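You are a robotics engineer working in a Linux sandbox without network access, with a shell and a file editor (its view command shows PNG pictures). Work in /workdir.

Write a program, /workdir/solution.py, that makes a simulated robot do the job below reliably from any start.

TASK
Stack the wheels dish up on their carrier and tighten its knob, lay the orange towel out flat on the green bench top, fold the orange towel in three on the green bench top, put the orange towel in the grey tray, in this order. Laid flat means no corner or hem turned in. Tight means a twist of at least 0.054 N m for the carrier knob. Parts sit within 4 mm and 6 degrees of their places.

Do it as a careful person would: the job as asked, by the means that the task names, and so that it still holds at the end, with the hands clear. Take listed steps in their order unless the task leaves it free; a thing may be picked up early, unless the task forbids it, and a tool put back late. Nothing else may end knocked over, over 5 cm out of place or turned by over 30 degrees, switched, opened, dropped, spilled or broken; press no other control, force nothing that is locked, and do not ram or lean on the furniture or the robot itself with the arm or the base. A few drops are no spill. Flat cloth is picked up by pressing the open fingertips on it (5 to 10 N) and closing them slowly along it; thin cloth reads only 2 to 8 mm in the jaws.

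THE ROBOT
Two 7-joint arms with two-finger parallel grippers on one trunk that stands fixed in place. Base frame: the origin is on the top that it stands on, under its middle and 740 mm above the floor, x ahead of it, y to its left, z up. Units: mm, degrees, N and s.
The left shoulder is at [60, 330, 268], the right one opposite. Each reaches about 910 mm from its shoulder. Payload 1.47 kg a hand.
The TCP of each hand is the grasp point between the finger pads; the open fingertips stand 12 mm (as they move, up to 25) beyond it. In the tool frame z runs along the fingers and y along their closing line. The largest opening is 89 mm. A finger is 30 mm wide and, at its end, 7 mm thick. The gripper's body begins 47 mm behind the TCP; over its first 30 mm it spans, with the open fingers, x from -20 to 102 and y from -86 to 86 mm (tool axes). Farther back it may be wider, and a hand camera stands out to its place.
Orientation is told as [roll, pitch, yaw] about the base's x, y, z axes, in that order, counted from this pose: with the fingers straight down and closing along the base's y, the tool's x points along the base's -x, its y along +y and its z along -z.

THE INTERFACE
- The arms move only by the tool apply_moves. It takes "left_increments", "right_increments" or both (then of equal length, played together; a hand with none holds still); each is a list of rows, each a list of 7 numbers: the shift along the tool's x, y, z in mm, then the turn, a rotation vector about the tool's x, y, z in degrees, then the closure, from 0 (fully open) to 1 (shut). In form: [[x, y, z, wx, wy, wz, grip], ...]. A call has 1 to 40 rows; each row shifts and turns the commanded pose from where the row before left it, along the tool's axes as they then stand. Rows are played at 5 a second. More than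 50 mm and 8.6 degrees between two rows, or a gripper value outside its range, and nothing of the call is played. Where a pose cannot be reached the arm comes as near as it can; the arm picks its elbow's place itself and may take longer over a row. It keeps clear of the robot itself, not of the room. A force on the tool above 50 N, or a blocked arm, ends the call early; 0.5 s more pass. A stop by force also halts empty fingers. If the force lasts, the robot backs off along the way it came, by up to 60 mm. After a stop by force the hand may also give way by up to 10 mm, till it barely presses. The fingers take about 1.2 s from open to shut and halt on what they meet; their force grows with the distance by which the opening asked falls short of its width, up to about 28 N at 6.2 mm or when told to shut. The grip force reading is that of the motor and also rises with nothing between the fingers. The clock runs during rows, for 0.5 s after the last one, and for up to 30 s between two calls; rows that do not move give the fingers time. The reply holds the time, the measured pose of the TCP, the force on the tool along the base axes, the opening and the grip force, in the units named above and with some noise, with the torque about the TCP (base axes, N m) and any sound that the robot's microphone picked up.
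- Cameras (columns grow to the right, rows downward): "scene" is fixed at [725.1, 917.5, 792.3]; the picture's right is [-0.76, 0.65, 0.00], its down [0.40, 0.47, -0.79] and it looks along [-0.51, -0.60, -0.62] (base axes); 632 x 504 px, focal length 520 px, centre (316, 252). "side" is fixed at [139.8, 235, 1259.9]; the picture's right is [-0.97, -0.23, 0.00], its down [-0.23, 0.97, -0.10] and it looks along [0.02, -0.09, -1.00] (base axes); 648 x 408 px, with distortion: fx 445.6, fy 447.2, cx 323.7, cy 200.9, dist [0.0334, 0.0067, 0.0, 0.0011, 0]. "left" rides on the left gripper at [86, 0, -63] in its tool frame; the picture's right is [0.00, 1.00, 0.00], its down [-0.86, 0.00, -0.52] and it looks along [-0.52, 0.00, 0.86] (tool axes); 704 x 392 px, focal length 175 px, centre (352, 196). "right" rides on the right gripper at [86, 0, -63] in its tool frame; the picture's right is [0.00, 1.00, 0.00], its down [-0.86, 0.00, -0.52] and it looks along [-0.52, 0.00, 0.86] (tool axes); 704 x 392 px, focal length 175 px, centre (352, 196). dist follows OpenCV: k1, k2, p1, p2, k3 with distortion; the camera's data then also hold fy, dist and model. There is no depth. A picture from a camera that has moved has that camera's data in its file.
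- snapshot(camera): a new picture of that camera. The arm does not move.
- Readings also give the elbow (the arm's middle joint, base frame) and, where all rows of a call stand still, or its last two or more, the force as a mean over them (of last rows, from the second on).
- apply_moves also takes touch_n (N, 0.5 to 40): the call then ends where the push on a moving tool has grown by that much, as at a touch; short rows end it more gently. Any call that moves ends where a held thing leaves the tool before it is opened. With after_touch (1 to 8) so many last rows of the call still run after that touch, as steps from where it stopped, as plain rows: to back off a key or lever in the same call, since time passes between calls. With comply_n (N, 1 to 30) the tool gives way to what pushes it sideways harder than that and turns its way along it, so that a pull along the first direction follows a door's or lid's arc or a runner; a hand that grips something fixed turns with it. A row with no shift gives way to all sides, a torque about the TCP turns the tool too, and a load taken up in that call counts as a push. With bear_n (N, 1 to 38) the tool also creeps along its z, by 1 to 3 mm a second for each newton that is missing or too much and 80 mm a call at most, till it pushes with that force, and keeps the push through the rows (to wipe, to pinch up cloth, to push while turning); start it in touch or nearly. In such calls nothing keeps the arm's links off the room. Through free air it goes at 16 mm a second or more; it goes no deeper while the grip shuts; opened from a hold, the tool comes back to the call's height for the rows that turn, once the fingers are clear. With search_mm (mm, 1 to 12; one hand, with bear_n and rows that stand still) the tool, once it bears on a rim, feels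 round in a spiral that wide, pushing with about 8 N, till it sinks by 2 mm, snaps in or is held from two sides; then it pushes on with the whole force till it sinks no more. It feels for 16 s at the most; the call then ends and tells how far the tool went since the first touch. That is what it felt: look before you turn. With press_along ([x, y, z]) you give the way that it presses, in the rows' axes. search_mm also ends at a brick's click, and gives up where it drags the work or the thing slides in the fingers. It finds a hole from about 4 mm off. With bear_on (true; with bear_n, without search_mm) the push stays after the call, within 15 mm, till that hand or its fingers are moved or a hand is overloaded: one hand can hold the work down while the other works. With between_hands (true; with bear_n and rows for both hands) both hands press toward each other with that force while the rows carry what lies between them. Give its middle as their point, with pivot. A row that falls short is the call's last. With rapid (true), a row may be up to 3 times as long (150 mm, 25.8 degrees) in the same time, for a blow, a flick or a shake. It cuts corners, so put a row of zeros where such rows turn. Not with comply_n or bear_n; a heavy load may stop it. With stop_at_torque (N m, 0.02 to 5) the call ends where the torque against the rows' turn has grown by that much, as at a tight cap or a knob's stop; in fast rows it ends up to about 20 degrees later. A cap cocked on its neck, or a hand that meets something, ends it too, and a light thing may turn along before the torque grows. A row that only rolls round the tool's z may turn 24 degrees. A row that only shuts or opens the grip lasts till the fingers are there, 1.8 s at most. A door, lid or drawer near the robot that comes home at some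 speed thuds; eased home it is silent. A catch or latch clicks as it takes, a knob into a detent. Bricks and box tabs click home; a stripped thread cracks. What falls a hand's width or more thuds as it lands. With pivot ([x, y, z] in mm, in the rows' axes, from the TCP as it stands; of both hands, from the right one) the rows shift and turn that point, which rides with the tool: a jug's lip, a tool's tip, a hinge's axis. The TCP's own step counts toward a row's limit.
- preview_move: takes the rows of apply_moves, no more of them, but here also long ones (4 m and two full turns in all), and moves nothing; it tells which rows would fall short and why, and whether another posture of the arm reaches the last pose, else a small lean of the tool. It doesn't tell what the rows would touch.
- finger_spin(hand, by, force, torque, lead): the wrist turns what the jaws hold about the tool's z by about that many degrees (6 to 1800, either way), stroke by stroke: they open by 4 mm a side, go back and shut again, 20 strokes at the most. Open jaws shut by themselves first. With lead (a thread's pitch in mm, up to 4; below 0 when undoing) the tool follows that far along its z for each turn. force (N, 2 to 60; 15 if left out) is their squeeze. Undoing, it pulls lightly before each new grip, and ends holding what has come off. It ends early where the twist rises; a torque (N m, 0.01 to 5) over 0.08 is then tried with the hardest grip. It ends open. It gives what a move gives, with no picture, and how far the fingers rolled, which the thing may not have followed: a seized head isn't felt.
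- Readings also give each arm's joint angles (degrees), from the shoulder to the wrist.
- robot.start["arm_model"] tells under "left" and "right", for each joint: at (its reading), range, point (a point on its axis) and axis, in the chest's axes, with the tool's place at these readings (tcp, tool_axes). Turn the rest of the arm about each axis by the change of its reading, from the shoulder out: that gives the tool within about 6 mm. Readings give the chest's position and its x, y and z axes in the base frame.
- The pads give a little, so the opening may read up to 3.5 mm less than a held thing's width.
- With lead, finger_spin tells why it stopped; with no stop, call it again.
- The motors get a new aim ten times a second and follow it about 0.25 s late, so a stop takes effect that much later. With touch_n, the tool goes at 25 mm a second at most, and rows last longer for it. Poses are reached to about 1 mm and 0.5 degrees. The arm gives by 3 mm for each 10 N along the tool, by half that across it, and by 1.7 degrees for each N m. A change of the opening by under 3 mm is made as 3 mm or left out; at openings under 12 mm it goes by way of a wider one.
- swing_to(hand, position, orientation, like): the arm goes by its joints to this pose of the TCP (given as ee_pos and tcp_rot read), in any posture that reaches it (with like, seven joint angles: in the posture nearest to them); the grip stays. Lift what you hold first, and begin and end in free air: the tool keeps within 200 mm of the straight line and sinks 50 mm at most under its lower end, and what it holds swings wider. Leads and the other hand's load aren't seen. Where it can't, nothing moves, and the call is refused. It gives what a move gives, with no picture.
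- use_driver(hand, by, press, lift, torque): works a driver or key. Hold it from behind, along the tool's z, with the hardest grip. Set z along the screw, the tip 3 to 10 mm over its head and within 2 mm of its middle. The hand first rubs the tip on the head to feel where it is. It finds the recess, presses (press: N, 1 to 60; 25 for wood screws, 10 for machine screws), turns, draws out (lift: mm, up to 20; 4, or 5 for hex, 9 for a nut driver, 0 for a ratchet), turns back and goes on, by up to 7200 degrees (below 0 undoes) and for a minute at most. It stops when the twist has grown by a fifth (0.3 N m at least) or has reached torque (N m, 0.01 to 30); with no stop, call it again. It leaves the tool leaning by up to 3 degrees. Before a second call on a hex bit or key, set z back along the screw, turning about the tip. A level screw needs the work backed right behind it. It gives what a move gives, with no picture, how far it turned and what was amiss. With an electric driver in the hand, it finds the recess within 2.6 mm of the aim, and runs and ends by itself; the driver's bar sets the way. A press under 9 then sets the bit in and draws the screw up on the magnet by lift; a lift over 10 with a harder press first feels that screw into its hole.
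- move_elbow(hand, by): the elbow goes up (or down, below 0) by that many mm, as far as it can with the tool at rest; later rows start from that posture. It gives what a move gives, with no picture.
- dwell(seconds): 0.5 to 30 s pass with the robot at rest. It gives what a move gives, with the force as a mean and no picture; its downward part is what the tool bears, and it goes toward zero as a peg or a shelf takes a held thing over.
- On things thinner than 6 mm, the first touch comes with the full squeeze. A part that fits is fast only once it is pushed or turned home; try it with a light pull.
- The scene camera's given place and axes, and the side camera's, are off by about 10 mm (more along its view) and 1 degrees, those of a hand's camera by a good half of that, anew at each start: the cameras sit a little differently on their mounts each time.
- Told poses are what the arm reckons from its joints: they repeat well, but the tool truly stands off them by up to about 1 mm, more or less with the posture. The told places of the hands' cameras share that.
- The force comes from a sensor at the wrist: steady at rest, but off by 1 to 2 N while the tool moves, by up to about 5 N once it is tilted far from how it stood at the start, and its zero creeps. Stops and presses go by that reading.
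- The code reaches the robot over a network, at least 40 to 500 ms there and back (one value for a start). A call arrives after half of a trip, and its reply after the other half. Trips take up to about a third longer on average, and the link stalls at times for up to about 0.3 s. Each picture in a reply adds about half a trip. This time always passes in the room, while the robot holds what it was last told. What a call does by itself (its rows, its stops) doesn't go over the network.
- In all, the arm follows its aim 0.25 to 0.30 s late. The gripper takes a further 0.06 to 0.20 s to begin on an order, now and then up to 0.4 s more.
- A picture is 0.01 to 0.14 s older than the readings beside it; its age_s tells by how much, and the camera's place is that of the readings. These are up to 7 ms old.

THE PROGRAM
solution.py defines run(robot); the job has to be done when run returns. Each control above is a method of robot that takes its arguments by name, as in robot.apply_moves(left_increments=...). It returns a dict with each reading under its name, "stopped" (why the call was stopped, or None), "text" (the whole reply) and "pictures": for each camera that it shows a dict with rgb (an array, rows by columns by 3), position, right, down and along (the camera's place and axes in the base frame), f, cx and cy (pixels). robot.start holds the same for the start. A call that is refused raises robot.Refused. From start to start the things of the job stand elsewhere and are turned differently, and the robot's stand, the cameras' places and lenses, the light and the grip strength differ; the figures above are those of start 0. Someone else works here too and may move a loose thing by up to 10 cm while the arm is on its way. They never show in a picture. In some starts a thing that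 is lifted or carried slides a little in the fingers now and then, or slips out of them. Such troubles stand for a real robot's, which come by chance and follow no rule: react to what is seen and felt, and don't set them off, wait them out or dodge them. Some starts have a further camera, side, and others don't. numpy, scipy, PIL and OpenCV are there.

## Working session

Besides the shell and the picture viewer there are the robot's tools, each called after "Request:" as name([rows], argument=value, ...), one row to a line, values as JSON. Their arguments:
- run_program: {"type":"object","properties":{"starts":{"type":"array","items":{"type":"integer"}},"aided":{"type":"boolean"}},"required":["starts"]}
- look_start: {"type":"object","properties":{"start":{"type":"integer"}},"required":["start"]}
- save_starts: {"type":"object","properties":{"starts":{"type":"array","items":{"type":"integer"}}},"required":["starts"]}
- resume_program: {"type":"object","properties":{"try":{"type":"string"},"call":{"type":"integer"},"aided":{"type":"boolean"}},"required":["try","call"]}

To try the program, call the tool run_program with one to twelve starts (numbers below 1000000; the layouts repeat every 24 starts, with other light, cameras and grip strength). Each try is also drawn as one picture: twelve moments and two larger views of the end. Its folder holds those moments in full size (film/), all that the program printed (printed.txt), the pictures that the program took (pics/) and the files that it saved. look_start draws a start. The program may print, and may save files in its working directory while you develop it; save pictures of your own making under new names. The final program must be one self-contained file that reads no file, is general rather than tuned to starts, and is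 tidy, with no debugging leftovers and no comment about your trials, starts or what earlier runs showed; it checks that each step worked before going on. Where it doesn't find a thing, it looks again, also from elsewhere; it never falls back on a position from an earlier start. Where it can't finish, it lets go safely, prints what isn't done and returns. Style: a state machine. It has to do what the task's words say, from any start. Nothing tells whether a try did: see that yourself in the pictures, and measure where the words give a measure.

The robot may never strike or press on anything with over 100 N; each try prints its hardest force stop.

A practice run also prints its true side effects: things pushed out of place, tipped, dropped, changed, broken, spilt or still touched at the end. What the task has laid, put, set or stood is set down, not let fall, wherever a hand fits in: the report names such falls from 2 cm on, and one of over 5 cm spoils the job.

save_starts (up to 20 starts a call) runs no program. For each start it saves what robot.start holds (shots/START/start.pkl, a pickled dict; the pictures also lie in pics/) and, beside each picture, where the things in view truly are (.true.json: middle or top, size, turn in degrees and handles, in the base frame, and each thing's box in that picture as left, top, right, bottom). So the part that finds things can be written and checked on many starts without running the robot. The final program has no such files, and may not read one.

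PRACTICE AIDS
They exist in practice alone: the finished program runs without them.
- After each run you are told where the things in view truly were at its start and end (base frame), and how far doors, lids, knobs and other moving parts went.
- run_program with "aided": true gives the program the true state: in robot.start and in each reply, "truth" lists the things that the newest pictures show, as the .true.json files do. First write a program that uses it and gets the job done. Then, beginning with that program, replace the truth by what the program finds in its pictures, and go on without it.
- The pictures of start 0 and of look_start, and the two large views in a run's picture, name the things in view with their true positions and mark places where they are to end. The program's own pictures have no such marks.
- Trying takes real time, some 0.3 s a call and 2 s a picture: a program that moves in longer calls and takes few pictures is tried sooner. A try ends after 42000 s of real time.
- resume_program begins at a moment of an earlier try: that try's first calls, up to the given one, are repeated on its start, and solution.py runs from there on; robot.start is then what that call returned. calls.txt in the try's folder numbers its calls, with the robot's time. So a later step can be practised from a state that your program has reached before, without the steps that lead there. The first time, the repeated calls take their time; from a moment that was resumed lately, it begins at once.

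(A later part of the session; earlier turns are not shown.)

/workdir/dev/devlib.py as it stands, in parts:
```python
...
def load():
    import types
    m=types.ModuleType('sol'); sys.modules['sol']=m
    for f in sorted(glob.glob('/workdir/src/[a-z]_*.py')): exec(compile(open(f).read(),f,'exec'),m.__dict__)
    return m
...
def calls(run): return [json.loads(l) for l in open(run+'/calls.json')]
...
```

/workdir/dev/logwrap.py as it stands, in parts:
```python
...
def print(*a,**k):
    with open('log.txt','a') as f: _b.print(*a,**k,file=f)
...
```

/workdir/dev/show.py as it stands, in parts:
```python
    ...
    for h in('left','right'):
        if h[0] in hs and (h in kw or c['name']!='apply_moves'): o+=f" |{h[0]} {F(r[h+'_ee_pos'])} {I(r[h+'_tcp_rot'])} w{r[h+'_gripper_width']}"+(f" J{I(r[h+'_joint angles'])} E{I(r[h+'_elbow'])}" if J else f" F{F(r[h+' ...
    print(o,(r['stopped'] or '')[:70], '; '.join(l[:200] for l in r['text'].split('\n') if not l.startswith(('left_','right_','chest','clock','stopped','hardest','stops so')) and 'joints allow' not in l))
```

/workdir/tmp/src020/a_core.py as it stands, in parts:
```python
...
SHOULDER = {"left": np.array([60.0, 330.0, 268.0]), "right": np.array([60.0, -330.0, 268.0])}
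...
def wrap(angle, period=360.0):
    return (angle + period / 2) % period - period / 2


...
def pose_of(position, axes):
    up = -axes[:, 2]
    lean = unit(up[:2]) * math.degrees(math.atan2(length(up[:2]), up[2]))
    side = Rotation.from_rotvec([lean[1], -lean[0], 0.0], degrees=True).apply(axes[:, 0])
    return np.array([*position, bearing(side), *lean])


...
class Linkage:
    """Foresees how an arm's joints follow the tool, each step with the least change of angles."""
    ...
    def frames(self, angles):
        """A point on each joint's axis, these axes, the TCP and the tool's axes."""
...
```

View /workdir/tmp/a.png

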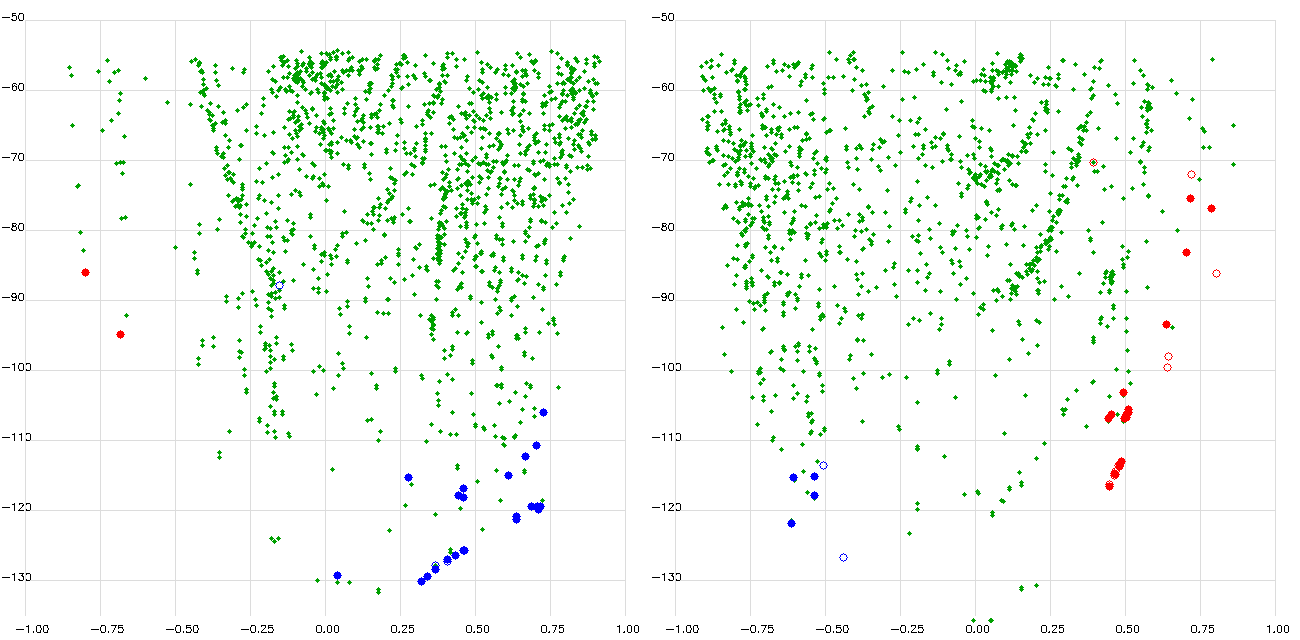

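```bash
cd /workdir; cat > dev/folded.py <<'E'
import sys; sys.path.insert(0,'/workdir/dev')
from devlib import *
import re
m=load()
s=pickle.load(open('/workdir/shots/0/start.pkl','rb'))
L={h:m.Linkage(h,s['arm_model'][h],s['chest position']) for h in m.HANDS}
if len(sys.argv)>2:
  for j4 in (150,160,165,170,175,181):
    P=L['left'].frames(np.array([0,0,0,j4,0,60,0.]))[0]; print(j4, round(np.linalg.norm(P[5]-P[0]),1))
I=lambda v:'['+' '.join('%.0f'%x for x in v)+']'
for run in sorted(glob.glob('/workdir/runs/'+sys.argv[1])):
    if not os.path.exists(run+'/calls.json'): continue
    st=[(int(l.split()[2]),l.split()[1]) for l in open(run+'/log.txt') if re.match(r'DEV [A-Z_]+ \d',l)]
    out={}
    for c in calls(run):
        r=c['r']
        if 'left_ee_pos' not in r: continue
        for h in m.HANDS:
            J=r[h+'_joint angles']
            if J[3]>169:
                k=[x for x in st if x[0]<c['n']][-1:]
                k=(h[0],)+(k[0] if k else (0,'?'))
                if J[3]>out.get(k,(0,))[0]: out[k]=(J[3],c['n'],I(r[h+'_ee_pos']),I(J[:3]))
    for k,v in out.items(): print(run[-12:],k[0],k[2],*v)
E
python3 dev/folded.py '020*' 1;python3 dev/folded.py '019*'; python3 dev/folded.py '017*'
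```

```text
150 293.1
160 242.6
165 216.8
170 190.9
175 164.9
181 134.1
020_start104 l PICK_PART 174.4 76 [209 362 30] [-14 -20 -8]
020_start104 l PICK_PART 174.8 108 [177 235 29] [33 -21 18]
020_start104 l BRING_OVER_ROD 172.5 112 [177 235 79] [36 -35 15]
020_start104 l LAY_TOWEL 174.3 213 [165 109 29] [57 -17 11]
020_start104 r LAY_TOWEL 173.9 213 [164 -111 29] [40 -19 33]
020_start104 l CHECK_TOWEL 171.0 215 [165 109 99] [58 -35 8]
020_start104 l LIFT_TOWEL 170.5 238 [225 122 27] [54 -11 -2]
020_start104 l LAY_TOWEL 173.4 243 [164 105 29] [57 -16 10]
020_start104 r LAY_TOWEL 172.3 243 [164 -105 29] [35 -18 40]
020_start104 l CHECK_TOWEL 170.3 247 [164 104 98] [59 -34 8]
020_start104 l LAY_TOWEL 173.1 333 [166 104 28] [49 -16 20]
020_start104 r LAY_TOWEL 172.6 333 [165 -101 28] [48 -15 23]
020_start104 l CHECK_TOWEL 170.1 335 [165 104 98] [52 -35 16]
020_start104 l SMOOTH_TOWEL 174.2 353 [140 105 27] [39 -20 42]
020_start104 r SMOOTH_TOWEL 172.3 353 [134 -93 27] [37 -19 47]
020_start104 l CHECK_TOWEL 172.4 358 [141 106 97] [61 -37 11]
020_start105 l PICK_PART 173.7 34 [212 200 31] [27 -20 34]
020_start105 l SMOOTH_TOWEL 175.7 174 [147 110 27] [59 -18 14]
020_start105 r SMOOTH_TOWEL 171.7 176 [139 -92 60] [55 -25 22]
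020_start105 l CHECK_TOWEL 172.8 178 [146 111 96] [60 -38 11]
020_start105 l SMOOTH_TOWEL 177.3 194 [123 112 27] [56 -21 27]
020_start105 r SMOOTH_TOWEL 173.7 194 [116 -92 27] [53 -17 32]
020_start105 l CHECK_TOWEL 174.5 196 [122 115 94] [57 -43 22]
020_start105 l SMOOTH_TOWEL 177.2 229 [122 107 27] [68 -19 9]
020_start105 r SMOOTH_TOWEL 173.7 229 [116 -94 27] [49 -18 36]
020_start105 r CHECK_TOWEL 170.9 231 [114 -95 95] [53 -39 29]
020_start105 l LIFT_TOWEL 175.9 248 [111 124 27] [52 -24 38]
020_start105 r LIFT_TOWEL 173.8 253 [108 -108 100] [76 -41 2]
020_start105 l LAY_TOWEL 172.2 259 [185 120 84] [58 -32 2]
020_start105 r LAY_TOWEL 171.9 259 [187 -120 84] [69 -32 -13]
020_start105 l SMOOTH_TOWEL 175.4 291 [142 112 27] [42 -21 38]
020_start105 r SMOOTH_TOWEL 172.2 291 [146 -91 27] [51 -15 24]
020_start105 l CHECK_TOWEL 173.4 295 [141 114 95] [56 -40 17]
020_start105 r CHECK_TOWEL 169.7 295 [145 -92 96] [54 -34 20]
020_start105 r STOW_TOWEL 175.9 342 [223 -449 34] [-30 -23 -17]
020_start106 l PICK_PART 174.8 63 [164 171 30] [36 -23 27]
020_start106 l PICK_PART 170.0 78 [91 83 54] [40 -24 34]
020_start106 l LAY_TOWEL 171.4 156 [315 354 28] [18 -15 -29]
020_start106 l SMOOTH_TOWEL 176.0 177 [88 155 29] [85 -23 -13]
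020_start106 l FOLD_TOWEL 176.6 198 [181 246 67] [34 -38 5]
020_start108 r LAY_TOWEL 169.9 253 [290 -191 29] [23 -12 10]
020_start108 r LIFT_TOWEL 169.4 274 [255 -149 26] [10 -13 39]
020_start108 l LIFT_TOWEL 169.1 289 [272 159 26] [50 -10 -12]
020_start108 r LIFT_TOWEL 170.4 328 [295 -124 139] [45 -37 -5]
020_start108 r LAY_TOWEL 170.9 331 [311 -171 28] [14 -8 17]
020_start108 r CHECK_TOWEL 170.6 333 [311 -172 97] [31 -28 4]
020_start109 l PICK_PART 172.8 46 [275 212 55] [5 -28 46]
020_start109 l PICK_PART 174.8 81 [150 158 31] [41 -24 32]
020_start109 r SMOOTH_TOWEL 174.6 171 [138 -174 29] [49 -22 18]
020_start109 r FOLD_TOWEL 174.6 184 [171 -192 27] [40 -21 16]
020_start109 r SCOOP_TOWEL 171.7 198 [320 -293 22] [19 -11 -14]
020_start109 r STOW_TOWEL 180.7 223 [219 -472 28] [-19 -29 -42]
020_start109 r CHECK_TRAY 179.9 226 [230 -472 44] [-22 -32 -31]
020_start110 l PICK_PART 170.2 50 [200 186 30] [16 -20 50]
020_start110 r LIFT_TOWEL 171.4 157 [304 -407 26] [-43 -14 31]
020_start110 l SMOOTH_TOWEL 175.9 187 [227 248 29] [-9 -26 32]
020_start110 r STOW_TOWEL 172.7 244 [197 -557 28] [-39 -14 -26]
020_start111 r SMOOTH_TOWEL 177.6 180 [140 -120 27] [54 -21 23]
020_start111 l SMOOTH_TOWEL 171.0 180 [143 84 27] [52 -13 24]
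020_start111 r STOW_TOWEL 174.4 223 [226 -509 28] [-47 -16 -2]
020_start112 l PICK_PART 173.9 88 [206 339 29] [-4 -19 1]
020_start112 l PICK_PART 173.7 103 [304 294 29] [2 -16 8]
020_start112 r SMOOTH_TOWEL 178.4 206 [204 -219 29] [26 -27 30]
020_start112 r SMOOTH_TOWEL 178.1 230 [160 -221 30] [39 -28 32]
020_start112 r FOLD_TOWEL 173.1 257 [277 -204 26] [45 -15 -19]
020_start112 r STOW_TOWEL 178.7 278 [229 -399 33] [-34 -28 19]
020_start114 l SET_ASIDE 170.1 41 [174 66 74] [46 -23 15]
020_start114 l PICK_PART 170.3 71 [172 68 80] [40 -26 22]
020_start114 l PICK_PART 175.7 141 [162 424 31] [-38 -23 -3]
020_start114 l PICK_PART 169.7 150 [237 430 72] [-17 -26 4]
020_start114 l FREE_HANDS 169.7 152 [237 430 72] [-17 -26 4]
020_start115 l PICK_PART 172.5 113 [313 324 31] [17 -16 -20]
020_start115 r LAY_TOWEL 169.8 214 [326 -343 28] [15 -12 -22]
020_start115 r SMOOTH_TOWEL 171.1 234 [92 -167 30] [80 -16 -9]
020_start115 r SMOOTH_TOWEL 173.4 254 [285 -318 29] [-28 -22 44]
020_start115 r SMOOTH_TOWEL 173.9 281 [102 -150 29] [82 -20 -11]
020_start115 r CHECK_TOWEL 170.5 284 [84 -141 99] [84 -38 -7]
020_start115 r SMOOTH_TOWEL 174.4 302 [76 -150 29] [57 -23 28]
020_start115 r LIFT_TOWEL 173.6 326 [24 -133 29] [106 -19 -16]
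020_start115 r LAY_TOWEL 176.3 334 [32 -153 28] [89 -23 11]
020_start115 r CHECK_TOWEL 172.4 336 [32 -154 98] [90 -42 9]
020_start115 r SMOOTH_TOWEL 176.2 351 [293 -306 27] [-1 -18 10]
020_start115 r FOLD_TOWEL 172.9 368 [161 -216 29] [41 -18 11]
020_start121 l PICK_PART 175.3 80 [218 227 31] [26 -22 9]
020_start121 l LAY_TOWEL 171.4 204 [267 324 39] [34 -4 14]
020_start121 l FREE_HANDS 175.1 207 [267 327 108] [40 -29 13]
020_start121 l LIFT_TOWEL 173.0 226 [242 337 29] [31 -23 -36]
020_start121 l SMOOTH_TOWEL 177.0 254 [254 278 28] [-10 -25 29]
020_start121 r FREE_HANDS 171.3 324 [207 -470 47] [-32 -23 -19]
020_start121 r LIFT_TOWEL 175.7 340 [171 -539 33] [-50 -20 -16]
020_start124 l LIFT_TOWEL 169.5 169 [328 288 26] [-9 -11 22]
020_start124 l LAY_TOWEL 177.4 172 [222 358 29] [-15 -24 -4]
020_start124 l CHECK_TOWEL 173.0 176 [221 358 97] [-17 -42 -3]
020_start124 l FOLD_TOWEL 170.8 201 [316 269 26] [8 -12 6]
019_start101 l PICK_PART 171.1 29 [332 250 72] [10 -23 17]
019_start101 l PICK_PART 170.8 87 [308 367 72] [11 -25 -7]
019_start101 l PICK_PART 173.1 108 [185 509 32] [-28 -20 -26]
019_start101 l PICK_PART 172.7 124 [178 236 72] [20 -33 10]
019_start101 l PICK_PART 174.0 129 [167 226 30] [26 -20 14]
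019_start101 l PICK_PART 173.9 145 [101 452 31] [-29 -19 -23]
019_start102 r TURN_OVER 169.3 48 [205 -97 52] [36 -19 23]
019_start102 r TURN_OVER 169.6 64 [202 -94 52] [46 -18 12]
019_start107 l THREAD_WHEEL 169.1 152 [242 114 48] [26 -17 36]
019_start108 l TURN_OVER 170.3 37 [193 94 51] [23 -26 60]
019_start108 l PICK_PART 171.6 52 [195 96 72] [44 -27 33]
019_start108 l PICK_PART 171.8 71 [195 98 73] [51 -26 24]
019_start110 l PICK_PART 173.1 91 [208 196 30] [35 -17 -9]
019_start114 l PICK_PART 175.2 113 [161 425 31] [-20 -24 -29]
019_start114 l TURN_OVER 171.4 135 [186 97 43] [46 -17 16]
019_start114 l TURN_OVER 170.2 156 [163 82 39] [59 -14 19]
019_start115 l PICK_PART 172.4 106 [314 326 32] [11 -16 -13]
019_start115 l TURN_OVER 176.3 171 [218 164 42] [47 -24 -7]
019_start115 l TURN_OVER 177.7 192 [215 167 41] [39 -26 4]
019_start115 l TURN_OVER 178.1 220 [215 167 41] [52 -26 -14]
/019_start96 l PICK_PART 170.6 95 [224 363 29] [0 -16 -6]
017_start100 l PICK_PART 173.9 166 [-143 115 73] [126 -24 12]
017_start100 l FREE_HANDS 173.9 168 [-143 115 73] [126 -24 12]
017_start100 l SURVEY 171.9 171 [-89 89 157] [104 -49 13]
017_start100 l FREE_HANDS 171.9 172 [-89 89 157] [104 -49 13]
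017_start100 l FREE_HANDS 171.9 175 [-89 89 157] [104 -49 13]
017_start100 l FREE_HANDS 171.9 178 [-89 89 157] [104 -49 13]
017_start100 l FREE_HANDS 171.9 181 [-89 89 157] [104 -49 13]
017_start100 l FREE_HANDS 171.9 184 [-89 89 157] [104 -49 13]
017_start100 l FREE_HANDS 171.9 187 [-89 89 157] [104 -49 13]
017_start100 l FREE_HANDS 171.9 190 [-89 89 157] [104 -49 13]
017_start100 l SURVEY 171.9 193 [-89 89 157] [104 -49 13]
017_start101 l PICK_PART 170.9 35 [332 251 79] [10 -25 18]
017_start101 l PICK_PART 171.7 45 [311 368 71] [-10 -26 17]
017_start101 l PICK_PART 174.1 68 [186 509 31] [-46 -19 -4]
017_start101 l PICK_PART 174.0 101 [102 453 33] [-44 -18 -5]
017_start101 l LIFT_TOWEL 173.0 185 [307 284 26] [28 -15 -22]
017_start101 l LAY_TOWEL 177.7 190 [284 322 29] [15 -22 -20]
017_start101 l CHECK_TOWEL 173.9 192 [285 322 99] [16 -43 -18]
017_start101 l SMOOTH_TOWEL 177.9 219 [285 310 27] [-4 -21 14]
017_start101 l CHECK_TOWEL 174.8 221 [284 310 94] [-5 -41 13]
017_start101 r LIFT_TOWEL 177.8 276 [107 -197 31] [72 -25 31]
017_start101 l LAY_TOWEL 169.7 283 [109 92 30] [55 -14 20]
017_start101 l LIFT_TOWEL 176.8 321 [206 161 61] [32 -34 25]
017_start102 l PICK_PART 172.9 137 [249 165 30] [32 -15 12]
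017_start102 l LAY_TOWEL 173.0 195 [305 360 29] [15 -17 -28]
017_start102 l SMOOTH_TOWEL 172.5 210 [91 131 30] [49 -20 29]
017_start102 l SMOOTH_TOWEL 174.4 226 [278 345 28] [-28 -22 36]
017_start102 l FOLD_TOWEL 172.4 243 [165 219 29] [40 -18 6]
017_start102 r STOW_TOWEL 171.0 268 [135 -579 31] [-49 -15 -30]
017_start107 r PICK_PART 170.9 71 [159 -85 55] [43 -20 18]
017_start108 r LAY_TOWEL 170.9 207 [283 -193 28] [17 -13 18]
017_start108 r LAY_TOWEL 172.8 234 [271 -193 30] [37 -15 -5]
017_start108 r CHECK_TOWEL 169.6 236 [271 -192 99] [37 -33 -4]
017_start110 l PICK_PART 170.1 47 [199 185 31] [15 -21 52]
017_start110 r LIFT_TOWEL 171.9 142 [305 -404 26] [-36 -14 24]
017_start110 l LIFT_TOWEL 173.2 172 [252 248 29] [-11 -20 31]
017_start110 l LAY_TOWEL 173.0 183 [257 302 29] [6 -18 0]
017_start110 l LIFT_TOWEL 174.4 228 [274 273 27] [2 -18 13]
017_start110 l LAY_TOWEL 173.6 236 [254 299 29] [7 -19 2]
017_start110 r STOW_TOWEL 170.1 292 [214 -568 28] [-63 -10 7]
017_start113 l PICK_PART 173.2 104 [261 402 30] [-34 -18 12]
017_start113 l PICK_PART 175.2 140 [129 449 30] [-31 -26 -38]
017_start113 r SMOOTH_TOWEL 175.7 271 [166 -124 26] [35 -22 39]
017_start115 l PICK_PART 171.9 65 [314 325 31] [14 -15 -16]
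017_start115 l PICK_PART 169.8 90 [324 372 31] [-1 -12 -9]
s/017_start7 l PICK_PART 171.6 37 [259 308 29] [7 -16 15]
s/017_start7 r LIFT_TOWEL 173.4 208 [255 -138 70] [35 -26 9]
s/017_start7 r FREE_HANDS 173.3 209 [255 -138 70] [35 -26 9]
s/017_start7 r LIFT_TOWEL 170.1 225 [253 -143 27] [34 -11 12]
s/017_start7 l LAY_TOWEL 172.2 229 [187 123 84] [69 -33 -13]
s/017_start7 r LAY_TOWEL 171.9 229 [186 -123 86] [45 -34 18]
s/017_start7 l SMOOTH_TOWEL 177.3 263 [142 120 27] [50 -22 28]
s/017_start7 r SMOOTH_TOWEL 169.5 265 [148 -86 60] [42 -25 35]
s/017_start7 l CHECK_TOWEL 174.5 267 [142 120 96] [58 -42 14]
s/017_start7 r STOW_TOWEL 180.1 324 [220 -488 27] [-44 -22 -2]
/017_start97 l PICK_PART 175.1 79 [220 227 31] [19 -22 18]
/017_start97 l LAY_TOWEL 176.7 191 [236 303 29] [18 -24 -14]
/017_start97 l CHECK_TOWEL 172.3 193 [237 303 99] [18 -42 -12]
/017_start97 r FREE_HANDS 170.3 252 [261 -446 52] [-21 -21 -18]
/017_start97 r LIFT_TOWEL 176.1 279 [253 -465 31] [-38 -19 4]
/017_start97 l LAY_TOWEL 174.9 288 [274 395 31] [6 -23 -39]
/017_start97 l CHECK_TOWEL 171.9 292 [270 394 96] [-9 -39 -21]
/017_start97 l SMOOTH_TOWEL 169.2 316 [326 279 28] [2 -11 10]
/017_start98 r LIFT_TOWEL 171.0 236 [262 -164 30] [26 -13 17]
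/017_start98 l FREE_HANDS 178.8 251 [128 174 30] [63 -27 11]
/017_start98 r LIFT_TOWEL 175.2 270 [217 -174 28] [36 -19 15]
/017_start98 l LIFT_TOWEL 174.7 293 [136 125 28] [52 -20 38]
/017_start98 l LIFT_TOWEL 171.2 304 [318 296 26] [6 -12 2]
/017_start98 l FREE_HANDS 173.1 327 [190 180 38] [35 -21 7]
/017_start98 l LIFT_TOWEL 170.7 340 [171 220 86] [46 -34 10]
/017_start99 r PICK_PART 173.1 111 [103 -84 29] [82 -15 -2]
/017_start99 l SMOOTH_TOWEL 170.6 211 [267 170 27] [67 -14 -36]
/017_start99 r STOW_TOWEL 178.9 244 [174 -524 28] [-41 -24 -32]
```

```bash
cd /workdir; cat > dev/jumps.py <<'E'
import sys; sys.path.insert(0,'/workdir/dev')
from devlib import *
m=load()
s=pickle.load(open('/workdir/shots/0/start.pkl','rb'))
L={h:m.Linkage(h,s['arm_model'][h],s['chest position']) for h in m.HANDS}
I=lambda v:'['+' '.join('%.0f'%x for x in v)+']'
for run in sorted(sum((glob.glob('/workdir/runs/'+g) for g in sys.argv[1:]),[])):
    if not os.path.exists(run+'/calls.json'): continue
    last=None
    for c in calls(run):
        r=c['r']
        if 'left_ee_pos' not in r: continue
        if last and c['name']=='apply_moves':
          for h in m.HANDS:
            a,b=np.array(last[h+'_joint angles']),np.array(r[h+'_joint angles'])
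            d=np.linalg.norm(np.subtract(last[h+'_ee_pos'],r[h+'_ee_pos']))
            e=np.linalg.norm(np.subtract(last[h+'_elbow'],r[h+'_elbow']))
            if d<40 and e>1.6*d+25 and np.abs(m.wrap(np.subtract(last[h+'_tcp_rot'],r[h+'_tcp_rot']))[:2]).max()<8:
                P,A,t,ax=L[h].frames(a)
                p=m.pose_of(t+[0,0,0],ax)
                print(run[-12:],c['n'],h[0],I(r[h+'_ee_pos']),'r=%.0f'%np.hypot(*(np.array(r[h+'_ee_pos'][:2])-m.SHOULDER[h][:2])),'d%.0f e%.0f'%(d,e),'J',I(a),'->',I(b[:4]),'w',last[h+'_gripper_width'],r[h+'_gripper_width'],(r['stopped'] or '')[-30:])
        last=r
E
python3 dev/jumps.py '016*' '017*' '019*' '020*' | head -40; python3 dev/show.py 020_start109 221 228 rj | cut -c1-260;  grep -h "DEV stow" runs/020*/log.txt
```

```text
016_start100 1050 r [286 128 172] r=511 d20 e66 J [175 -36 -101 110 -39 68 -50] -> [175 -51 -92 109] w 15.6 15.6 
016_start102 13 r [478 14 164] r=541 d1 e37 J [-4 25 50 105 -22 60 -95] -> [12 20 31 106] w 89.0 89.0 
016_start111 113 r [372 208 161] r=622 d0 e74 J [61 33 -2 82 1 65 67] -> [33 39 38 82] w 29.1 29.1 
016_start111 115 r [373 208 150] r=622 d2 e97 J [33 40 38 82 -25 67 -140] -> [70 34 -14 83] w 29.1 29.1 
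016_start111 117 r [373 209 150] r=623 d0 e101 J [70 34 -14 84 8 63 146] -> [31 40 40 82] w 44.3 44.3 
016_start111 119 r [372 209 149] r=623 d2 e101 J [32 40 40 82 -27 67 -140] -> [71 35 -14 83] w 29.4 29.4 
016_start111 121 r [372 209 150] r=623 d1 e99 J [70 35 -14 83 9 64 146] -> [32 40 39 82] w 43.7 43.7 
016_start111 123 r [373 208 149] r=623 d1 e101 J [32 40 38 82 -26 67 -140] -> [71 35 -16 83] w 30.1 30.1 
016_start111 125 r [372 209 150] r=623 d2 e101 J [71 34 -15 84 10 63 146] -> [32 39 38 83] w 44.0 44.0 
016_start111 127 r [373 208 149] r=622 d1 e98 J [32 39 38 83 -26 66 -140] -> [70 34 -14 83] w 30.1 30.1 
016_start111 129 r [372 209 150] r=623 d1 e101 J [70 34 -14 83 8 63 147] -> [31 40 40 83] w 44.0 44.0 
016_start111 131 r [372 208 149] r=622 d2 e101 J [31 40 40 83 -27 67 -140] -> [71 35 -14 83] w 29.4 29.4 
016_start111 133 r [373 208 150] r=623 d2 e101 J [71 34 -14 84 9 63 146] -> [32 40 39 83] w 43.7 43.7 
016_start111 135 r [374 208 149] r=623 d2 e102 J [32 40 39 82 -26 67 -140] -> [71 35 -16 83] w 29.1 29.1 
016_start111 137 r [373 208 150] r=623 d1 e102 J [71 35 -15 83 9 64 146] -> [32 40 38 82] w 44.3 44.3 
016_start111 139 r [373 209 149] r=623 d2 e81 J [32 40 38 82 -26 67 -140] -> [63 34 -4 83] w 29.4 29.4 
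016_start111 141 r [372 208 149] r=622 d1 e29 J [63 34 -4 83 2 63 96] -> [51 34 12 84] w 43.7 43.7 
016_start113 12 r [404 187 165] r=620 d0 e35 J [45 33 15 83 -9 65 -105] -> [60 32 -4 83] w 88.8 88.8 
016_start113 14 r [403 186 166] r=620 d1 e30 J [60 32 -4 83 3 65 -2] -> [72 34 -21 83] w 88.8 88.8 
016_start113 118 r [238 200 161] r=559 d1 e58 J [50 23 25 101 -11 59 20] -> [28 31 53 100] w 30.0 30.0 
016_start113 120 r [238 200 150] r=559 d1 e93 J [28 32 52 101 -28 62 -137] -> [69 22 3 102] w 30.0 30.0 
016_start113 122 r [238 200 149] r=559 d1 e96 J [69 22 3 102 -1 57 157] -> [27 32 54 101] w 44.0 44.0 
016_start113 124 r [238 200 149] r=559 d1 e96 J [27 32 53 101 -29 62 -137] -> [68 21 4 102] w 28.8 28.8 
016_start113 126 r [238 200 149] r=559 d1 e93 J [68 21 4 102 -2 56 158] -> [28 32 52 101] w 44.0 44.0 
016_start113 128 r [238 200 148] r=559 d1 e93 J [28 32 52 101 -28 62 -137] -> [69 21 3 102] w 30.0 30.0 
016_start113 130 r [238 200 150] r=559 d1 e96 J [69 21 3 102 -1 56 157] -> [27 32 53 101] w 44.0 44.0 
016_start113 132 r [238 200 148] r=559 d1 e95 J [28 32 53 101 -29 62 -137] -> [68 21 3 103] w 29.7 29.7 
016_start113 134 r [238 200 150] r=559 d1 e91 J [68 21 4 103 -2 56 157] -> [28 31 52 101] w 43.7 43.7 
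016_start113 136 r [238 199 148] r=558 d1 e92 J [28 31 52 101 -28 62 -138] -> [69 21 2 103] w 29.7 29.7 
016_start113 138 r [237 200 150] r=559 d2 e95 J [69 21 2 103 -1 56 157] -> [28 32 53 101] w 43.7 43.7 
016_start113 140 r [238 200 149] r=559 d1 e93 J [28 32 53 101 -29 62 -137] -> [69 21 3 102] w 30.0 30.0 
016_start113 142 r [238 200 150] r=559 d2 e90 J [69 22 3 102 -1 56 157] -> [29 31 51 101] w 44.0 44.0 
016_start113 144 r [238 200 149] r=559 d1 e71 J [29 31 51 101 -28 62 -138] -> [58 22 16 102] w 29.1 29.1 
016_start113 260 r [224 -286 32] r=170 d26 e73 J [45 -24 -39 173 -21 40 -88] -> [38 -37 -43 181] w 2.8 54.3 
016_start114 14 r [355 216 165] r=620 d1 e33 J [40 36 29 82 -18 67 -100] -> [53 33 11 82] w 88.8 88.8 
016_start114 16 r [354 217 165] r=621 d1 e36 J [53 33 11 82 -6 65 4] -> [69 33 -9 83] w 88.8 88.8 
016_start114 52 r [355 214 167] r=619 d1 e35 J [37 36 33 82 -20 67 -98] -> [51 33 14 83] w 88.8 88.8 
016_start114 54 r [356 214 167] r=619 d0 e32 J [51 33 14 83 -8 65 5] -> [64 32 -4 83] w 88.8 88.8 
016_start114 222 r [246 301 161] r=658 d1 e57 J [56 45 28 67 -21 72 130] -> [42 56 58 66] w 30.0 30.0 
016_start114 224 r [247 301 151] r=658 d1 e72 J [42 56 58 67 -46 79 -52] -> [60 44 21 69] w 30.0 30.0 
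221 snap camera=right  
222 t=483 apply_ right=26 |r [239.1 -487.4 32.4] [0 -0 54] w8.1 J[-25 -20 -22 175 -17 25 96] E[3 -325 560]  
223 t=485 apply_ right=6 |r [218.9 -472.4 27.8] [-4 -0 54] w54.3 J[-19 -29 -42 181 -45 26 110] E[-56 -328 542]  
224 t=486 move_e hand=right by=250 |r [219.0 -472.5 27.8] [-4 -0 54] w54.3 J[-19 -29 -42 181 -45 26 110] E[-55 -328 542]  right hand out of reach, approached as far as the arm can: row 1
225 t=488 apply_ right=1 |r [230.1 -472.0 44.4] [-3 0 54] w54.3 J[-16 -34 -40 179 -41 32 111] E[-75 -326 533] stopped in row 1 (right hand): the arm was blocked (forearm on somethi the right forearm leant on something, up to 42 N
226 t=490 move_e hand=right by=250 |r [229.9 -472.3 44.3] [-4 -0 54] w54.3 J[-22 -32 -31 180 -33 29 106] E[-61 -311 539]  right hand out of reach, approached as far as the arm can: row 1
227 t=491 apply_ right=4 rapid=True |r [313.1 -500.7 218.0] [-1 0 69] w54.3 J[-6 -37 -25 148 -16 66 92] E[-79 -339 531]  
228 t=492 move_e hand=right by=250 |r [312.6 -500.6 216.8] [-1 0 69] w54.3 J[-14 -35 -18 149 -11 64 87] E[-67 -315 537]  right hand out of reach, approached as far as the arm can: row 1
DEV stow right 92 0 [ -2. 168.]
DEV stow right 92 0 [ -2. 168.]
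DEV stow right -50 0 [ -2. 201.]
DEV stow right 241 0 [ -2. 169.]
DEV stow right 241 0 [ -2. 169.]
DEV stow right 240 0 [ -2. 169.]
DEV stow right 50 0 [ -2. -27.]
DEV stow right 232 0 [ -2. 153.]
DEV stow right 231 0 [ -2. 153.]
DEV stow right 269 0 [ -1. 196.]
DEV stow right 94 0 [ -3. 184.]
DEV stow right 47 0 [-1.  5.]
DEV stow right 51 0 [-1.  8.]
DEV stow right 50 0 [-1.  8.]
DEV stow right 52 0 [-1.  8.]
DEV stow right 54 0 [-1.  6.]
DEV stow right 53 0 [-1.  6.]
DEV stow right 53 0 [-1.  6.]Traceback (most recent call last):
  File "/workdir/dev/jumps.py", line 21, in <module>
    print(run[-12:],c['n'],h[0],I(r[h+'_ee_pos']),'r=%.0f'%np.hypot(*(np.array(r[h+'_ee_pos'][:2])-m.SHOULDER[h][:2])),'d%.0f e%.0f'%(d,e),'J',I(a),'->',I(b[:4]),'w',last[h+'_gripper_width'],r[h+'_gripper_width'],(r['stopped'] or '')[-30:])
    ~~~~~^^^^^^^^^^^^^^^^^^^^^^^^^^^^^^^^^^^^^^^^^^^^^^^^^^^^^^^^^^^^^^^^^^^^^^^^^^^^^^^^^^^^^^^^^^^^^^^^^^^^^^^^^^^^^^^^^^^^^^^^^^^^^^^^^^^^^^^^^^^^^^^^^^^^^^^^^^^^^^^^^^^^^^^^^^^^^^^^^^^^^^^^^^^^^^^^^^^^^^^^^^^^^^^^^^^^^^^^^^^^^^^^^^^^^^^
BrokenPipeError: [Errno 32] Broken pipe
```

```bash
cd /workdir; cat dev/plan.py | head -40; cat dev/dryall.sh; sed -n 1,200p dev/dry.py; cat dev/ed.py; ls shots | tr '\n' ' '
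```

```text
"""rectified top views: plan.py RUN start:call ... (x up, y left)"""
import sys,re; sys.path.insert(0,'/workdir/dev')
from devlib import *
S=load(); ims=[]; Z=int(os.environ.get('Z',330)); W=int(os.environ.get('W',450))
for a in sys.argv[2:]:
    s,n=a.split(':'); run=glob.glob(f'/workdir/runs/{sys.argv[1]}_start{s}')[0]
    f,cam,last,tr,n=[x for x in shots(run) if x[4]>=int(n)][0]; t=[x for x in tr or [] if x['name']=='orange towel'][0]
    v=S.View(pic(f)); c=np.array(t['centre']); u=np.linspace(W/2,-W/2,Z); g=np.stack(np.broadcast_arrays(c[0]+u[:,None],c[1]+u[None],3.),-1)
    im=cv2.remap(cv2.imread(f),v.project(g).astype(np.float32),None,cv2.INTER_CUBIC); m=v.sample(v.towel_mask(),g,0.)>.5
    im=np.clip(im*(215/np.percentile(im[m][:,2],95)),0,255).astype(np.uint8)
    for j,q in enumerate(t['own_corners']): p=(Z/2-(np.array(q[:2])-c[:2])*Z/W)[::-1].astype(int); cv2.circle(im,tuple(map(int,p)),2,(255,0,0),-1); cv2.putText(im,f'{j}z{q[2]:.0f}',(int(p[0])-13,int(p[1])-6),0,.4,(0,0,0))
    cv2.putText(im,f"{s} #{n} {t['lies_open']} z{t['top_z']:.0f}",(4,14),0,.5,(255,255,255)); ims.append(im)
cv2.imwrite('/workdir/tmp/a.png',grid(ims,int(os.environ.get('C',4))))
#!/bin/bash
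cd /workdir
(timeout 550 python3 dev/dry.py q 0 1 2 3 4 5 6 7 8 9 > tmp/d1.txt 2>&1 &  timeout 550 python3 dev/dry.py q 10 11 12 13 14 15 16 17 18 19 > tmp/d2.txt 2>&1; wait); cat tmp/d1.txt tmp/d2.txt | sed 's/_TOWEL//g' | cut -c1-260
import sys; sys.path.insert(0,'/workdir/dev')
from fakebot import *
KEEP={k:v for k,v in vars(S.TowelWork).items() if callable(v)}
V=json.load(open('/workdir/tmp/towelviews.json'))
for st in map(int,sys.argv[2:]):
    if 'X' in os.environ:
        for k,v in KEEP.items(): setattr(S.TowelWork,k,v)
        os.environ['ST']=str(st); S._os=os; exec(open(os.environ['X']).read(),S.__dict__)
    c=truth_cell(st); c.wheels=[]; c.knob=None; c.stacked=4; F=Fake(c,c.robot.start); c.robot=c.arms.robot=F; T=S.TowelWork(c); log=[]
    S.print=(lambda *a:print(*a)) if sys.argv[1]=='v' else (lambda *a:log.append(a[1]) if a[0]=='DEV carry' else log.append('D%d/%d'%a[2:]) if a[0]=='DEV drag' else log.append('F%d/%d/%d'%a[1:4]) if a[0]=='DEV fold' else log.append('S'+' '.join(map(str,a[1:]))) if a[0]=='DEV stow' else log.append(a[1]) if a[0]=='DEV side' else None)
    F.poly=S.Outline(S.View(pic(V[str(st)])),c.towel).points if str(st) in V else np.array([t for t in c.truth if 'towel' in t['name']][0]['corners'])[:,:2]
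    state=S.State.CHECK_TOWEL; R=lambda o:S.oblong_corners(o,1.5)[[0,2,3,1]]; t0=time.time()
    for k in range(40):
        F.state=state.name
        try: new=getattr(T,state.name.lower())()
        except S.Setback as e:
            print(st,state.name,e); tb=e.__traceback__
            while tb.tb_next: tb=tb.tb_next
            L=tb.tb_frame.f_locals
            if 'late' in L:
                print('WHY',c.arms.aim,L['goals'],{h:round(v[0]) for h,v in L['late'].items()},{h:round(v[0]) for h,v in L.get('early',{}).items()})
                for h,v in {**L['late'],**L.get('early',{})}.items(): b=S.Body(h,v[1],L['wide'][h]); print(h,b.room(c.blocks()).round(),b.gap_to(L['now'][S.OTHER[h]]).round())
            break
        if state.name=='LAY_TOWEL': F.poly=R(S.choose_site(c,357.,255.))
        if state.name=='FOLD_TOWEL': F.poly=R(S.Oblong(c.towel,T.shape.angle,258,119))
        if state.name=='STOW_TOWEL': F.poly=R(S.Oblong(c.tray.centre,c.tray.angle,255,119))
        state=new
        if state.name=='DONE': break
    print(st,state.name,k,'calls',F.n,'elbows',getattr(F,'el',0),'t %.0f cpu %.0f'%(F.t,time.time()-t0),' '.join(map(str,log)),F.warn or '',flush=True)
def sub(path,*pairs):
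    p='/workdir/src/'+path; s=open(p).read()
    for a,b in zip(pairs[::2],pairs[1::2]):
        if isinstance(a,tuple):
            i=s.index(a[0]); j=s.index(a[1],i+1) if a[1] else len(s); s=s[:i]+b+s[j:]
        else:
            assert s.count(a)==1,(s.count(a),a); s=s.replace(a,b)
    open(p,'w').write(s)
0 1 10 11 12 13 14 15 16 17 18 19 2 3 4 5 6 7 8 9 
```

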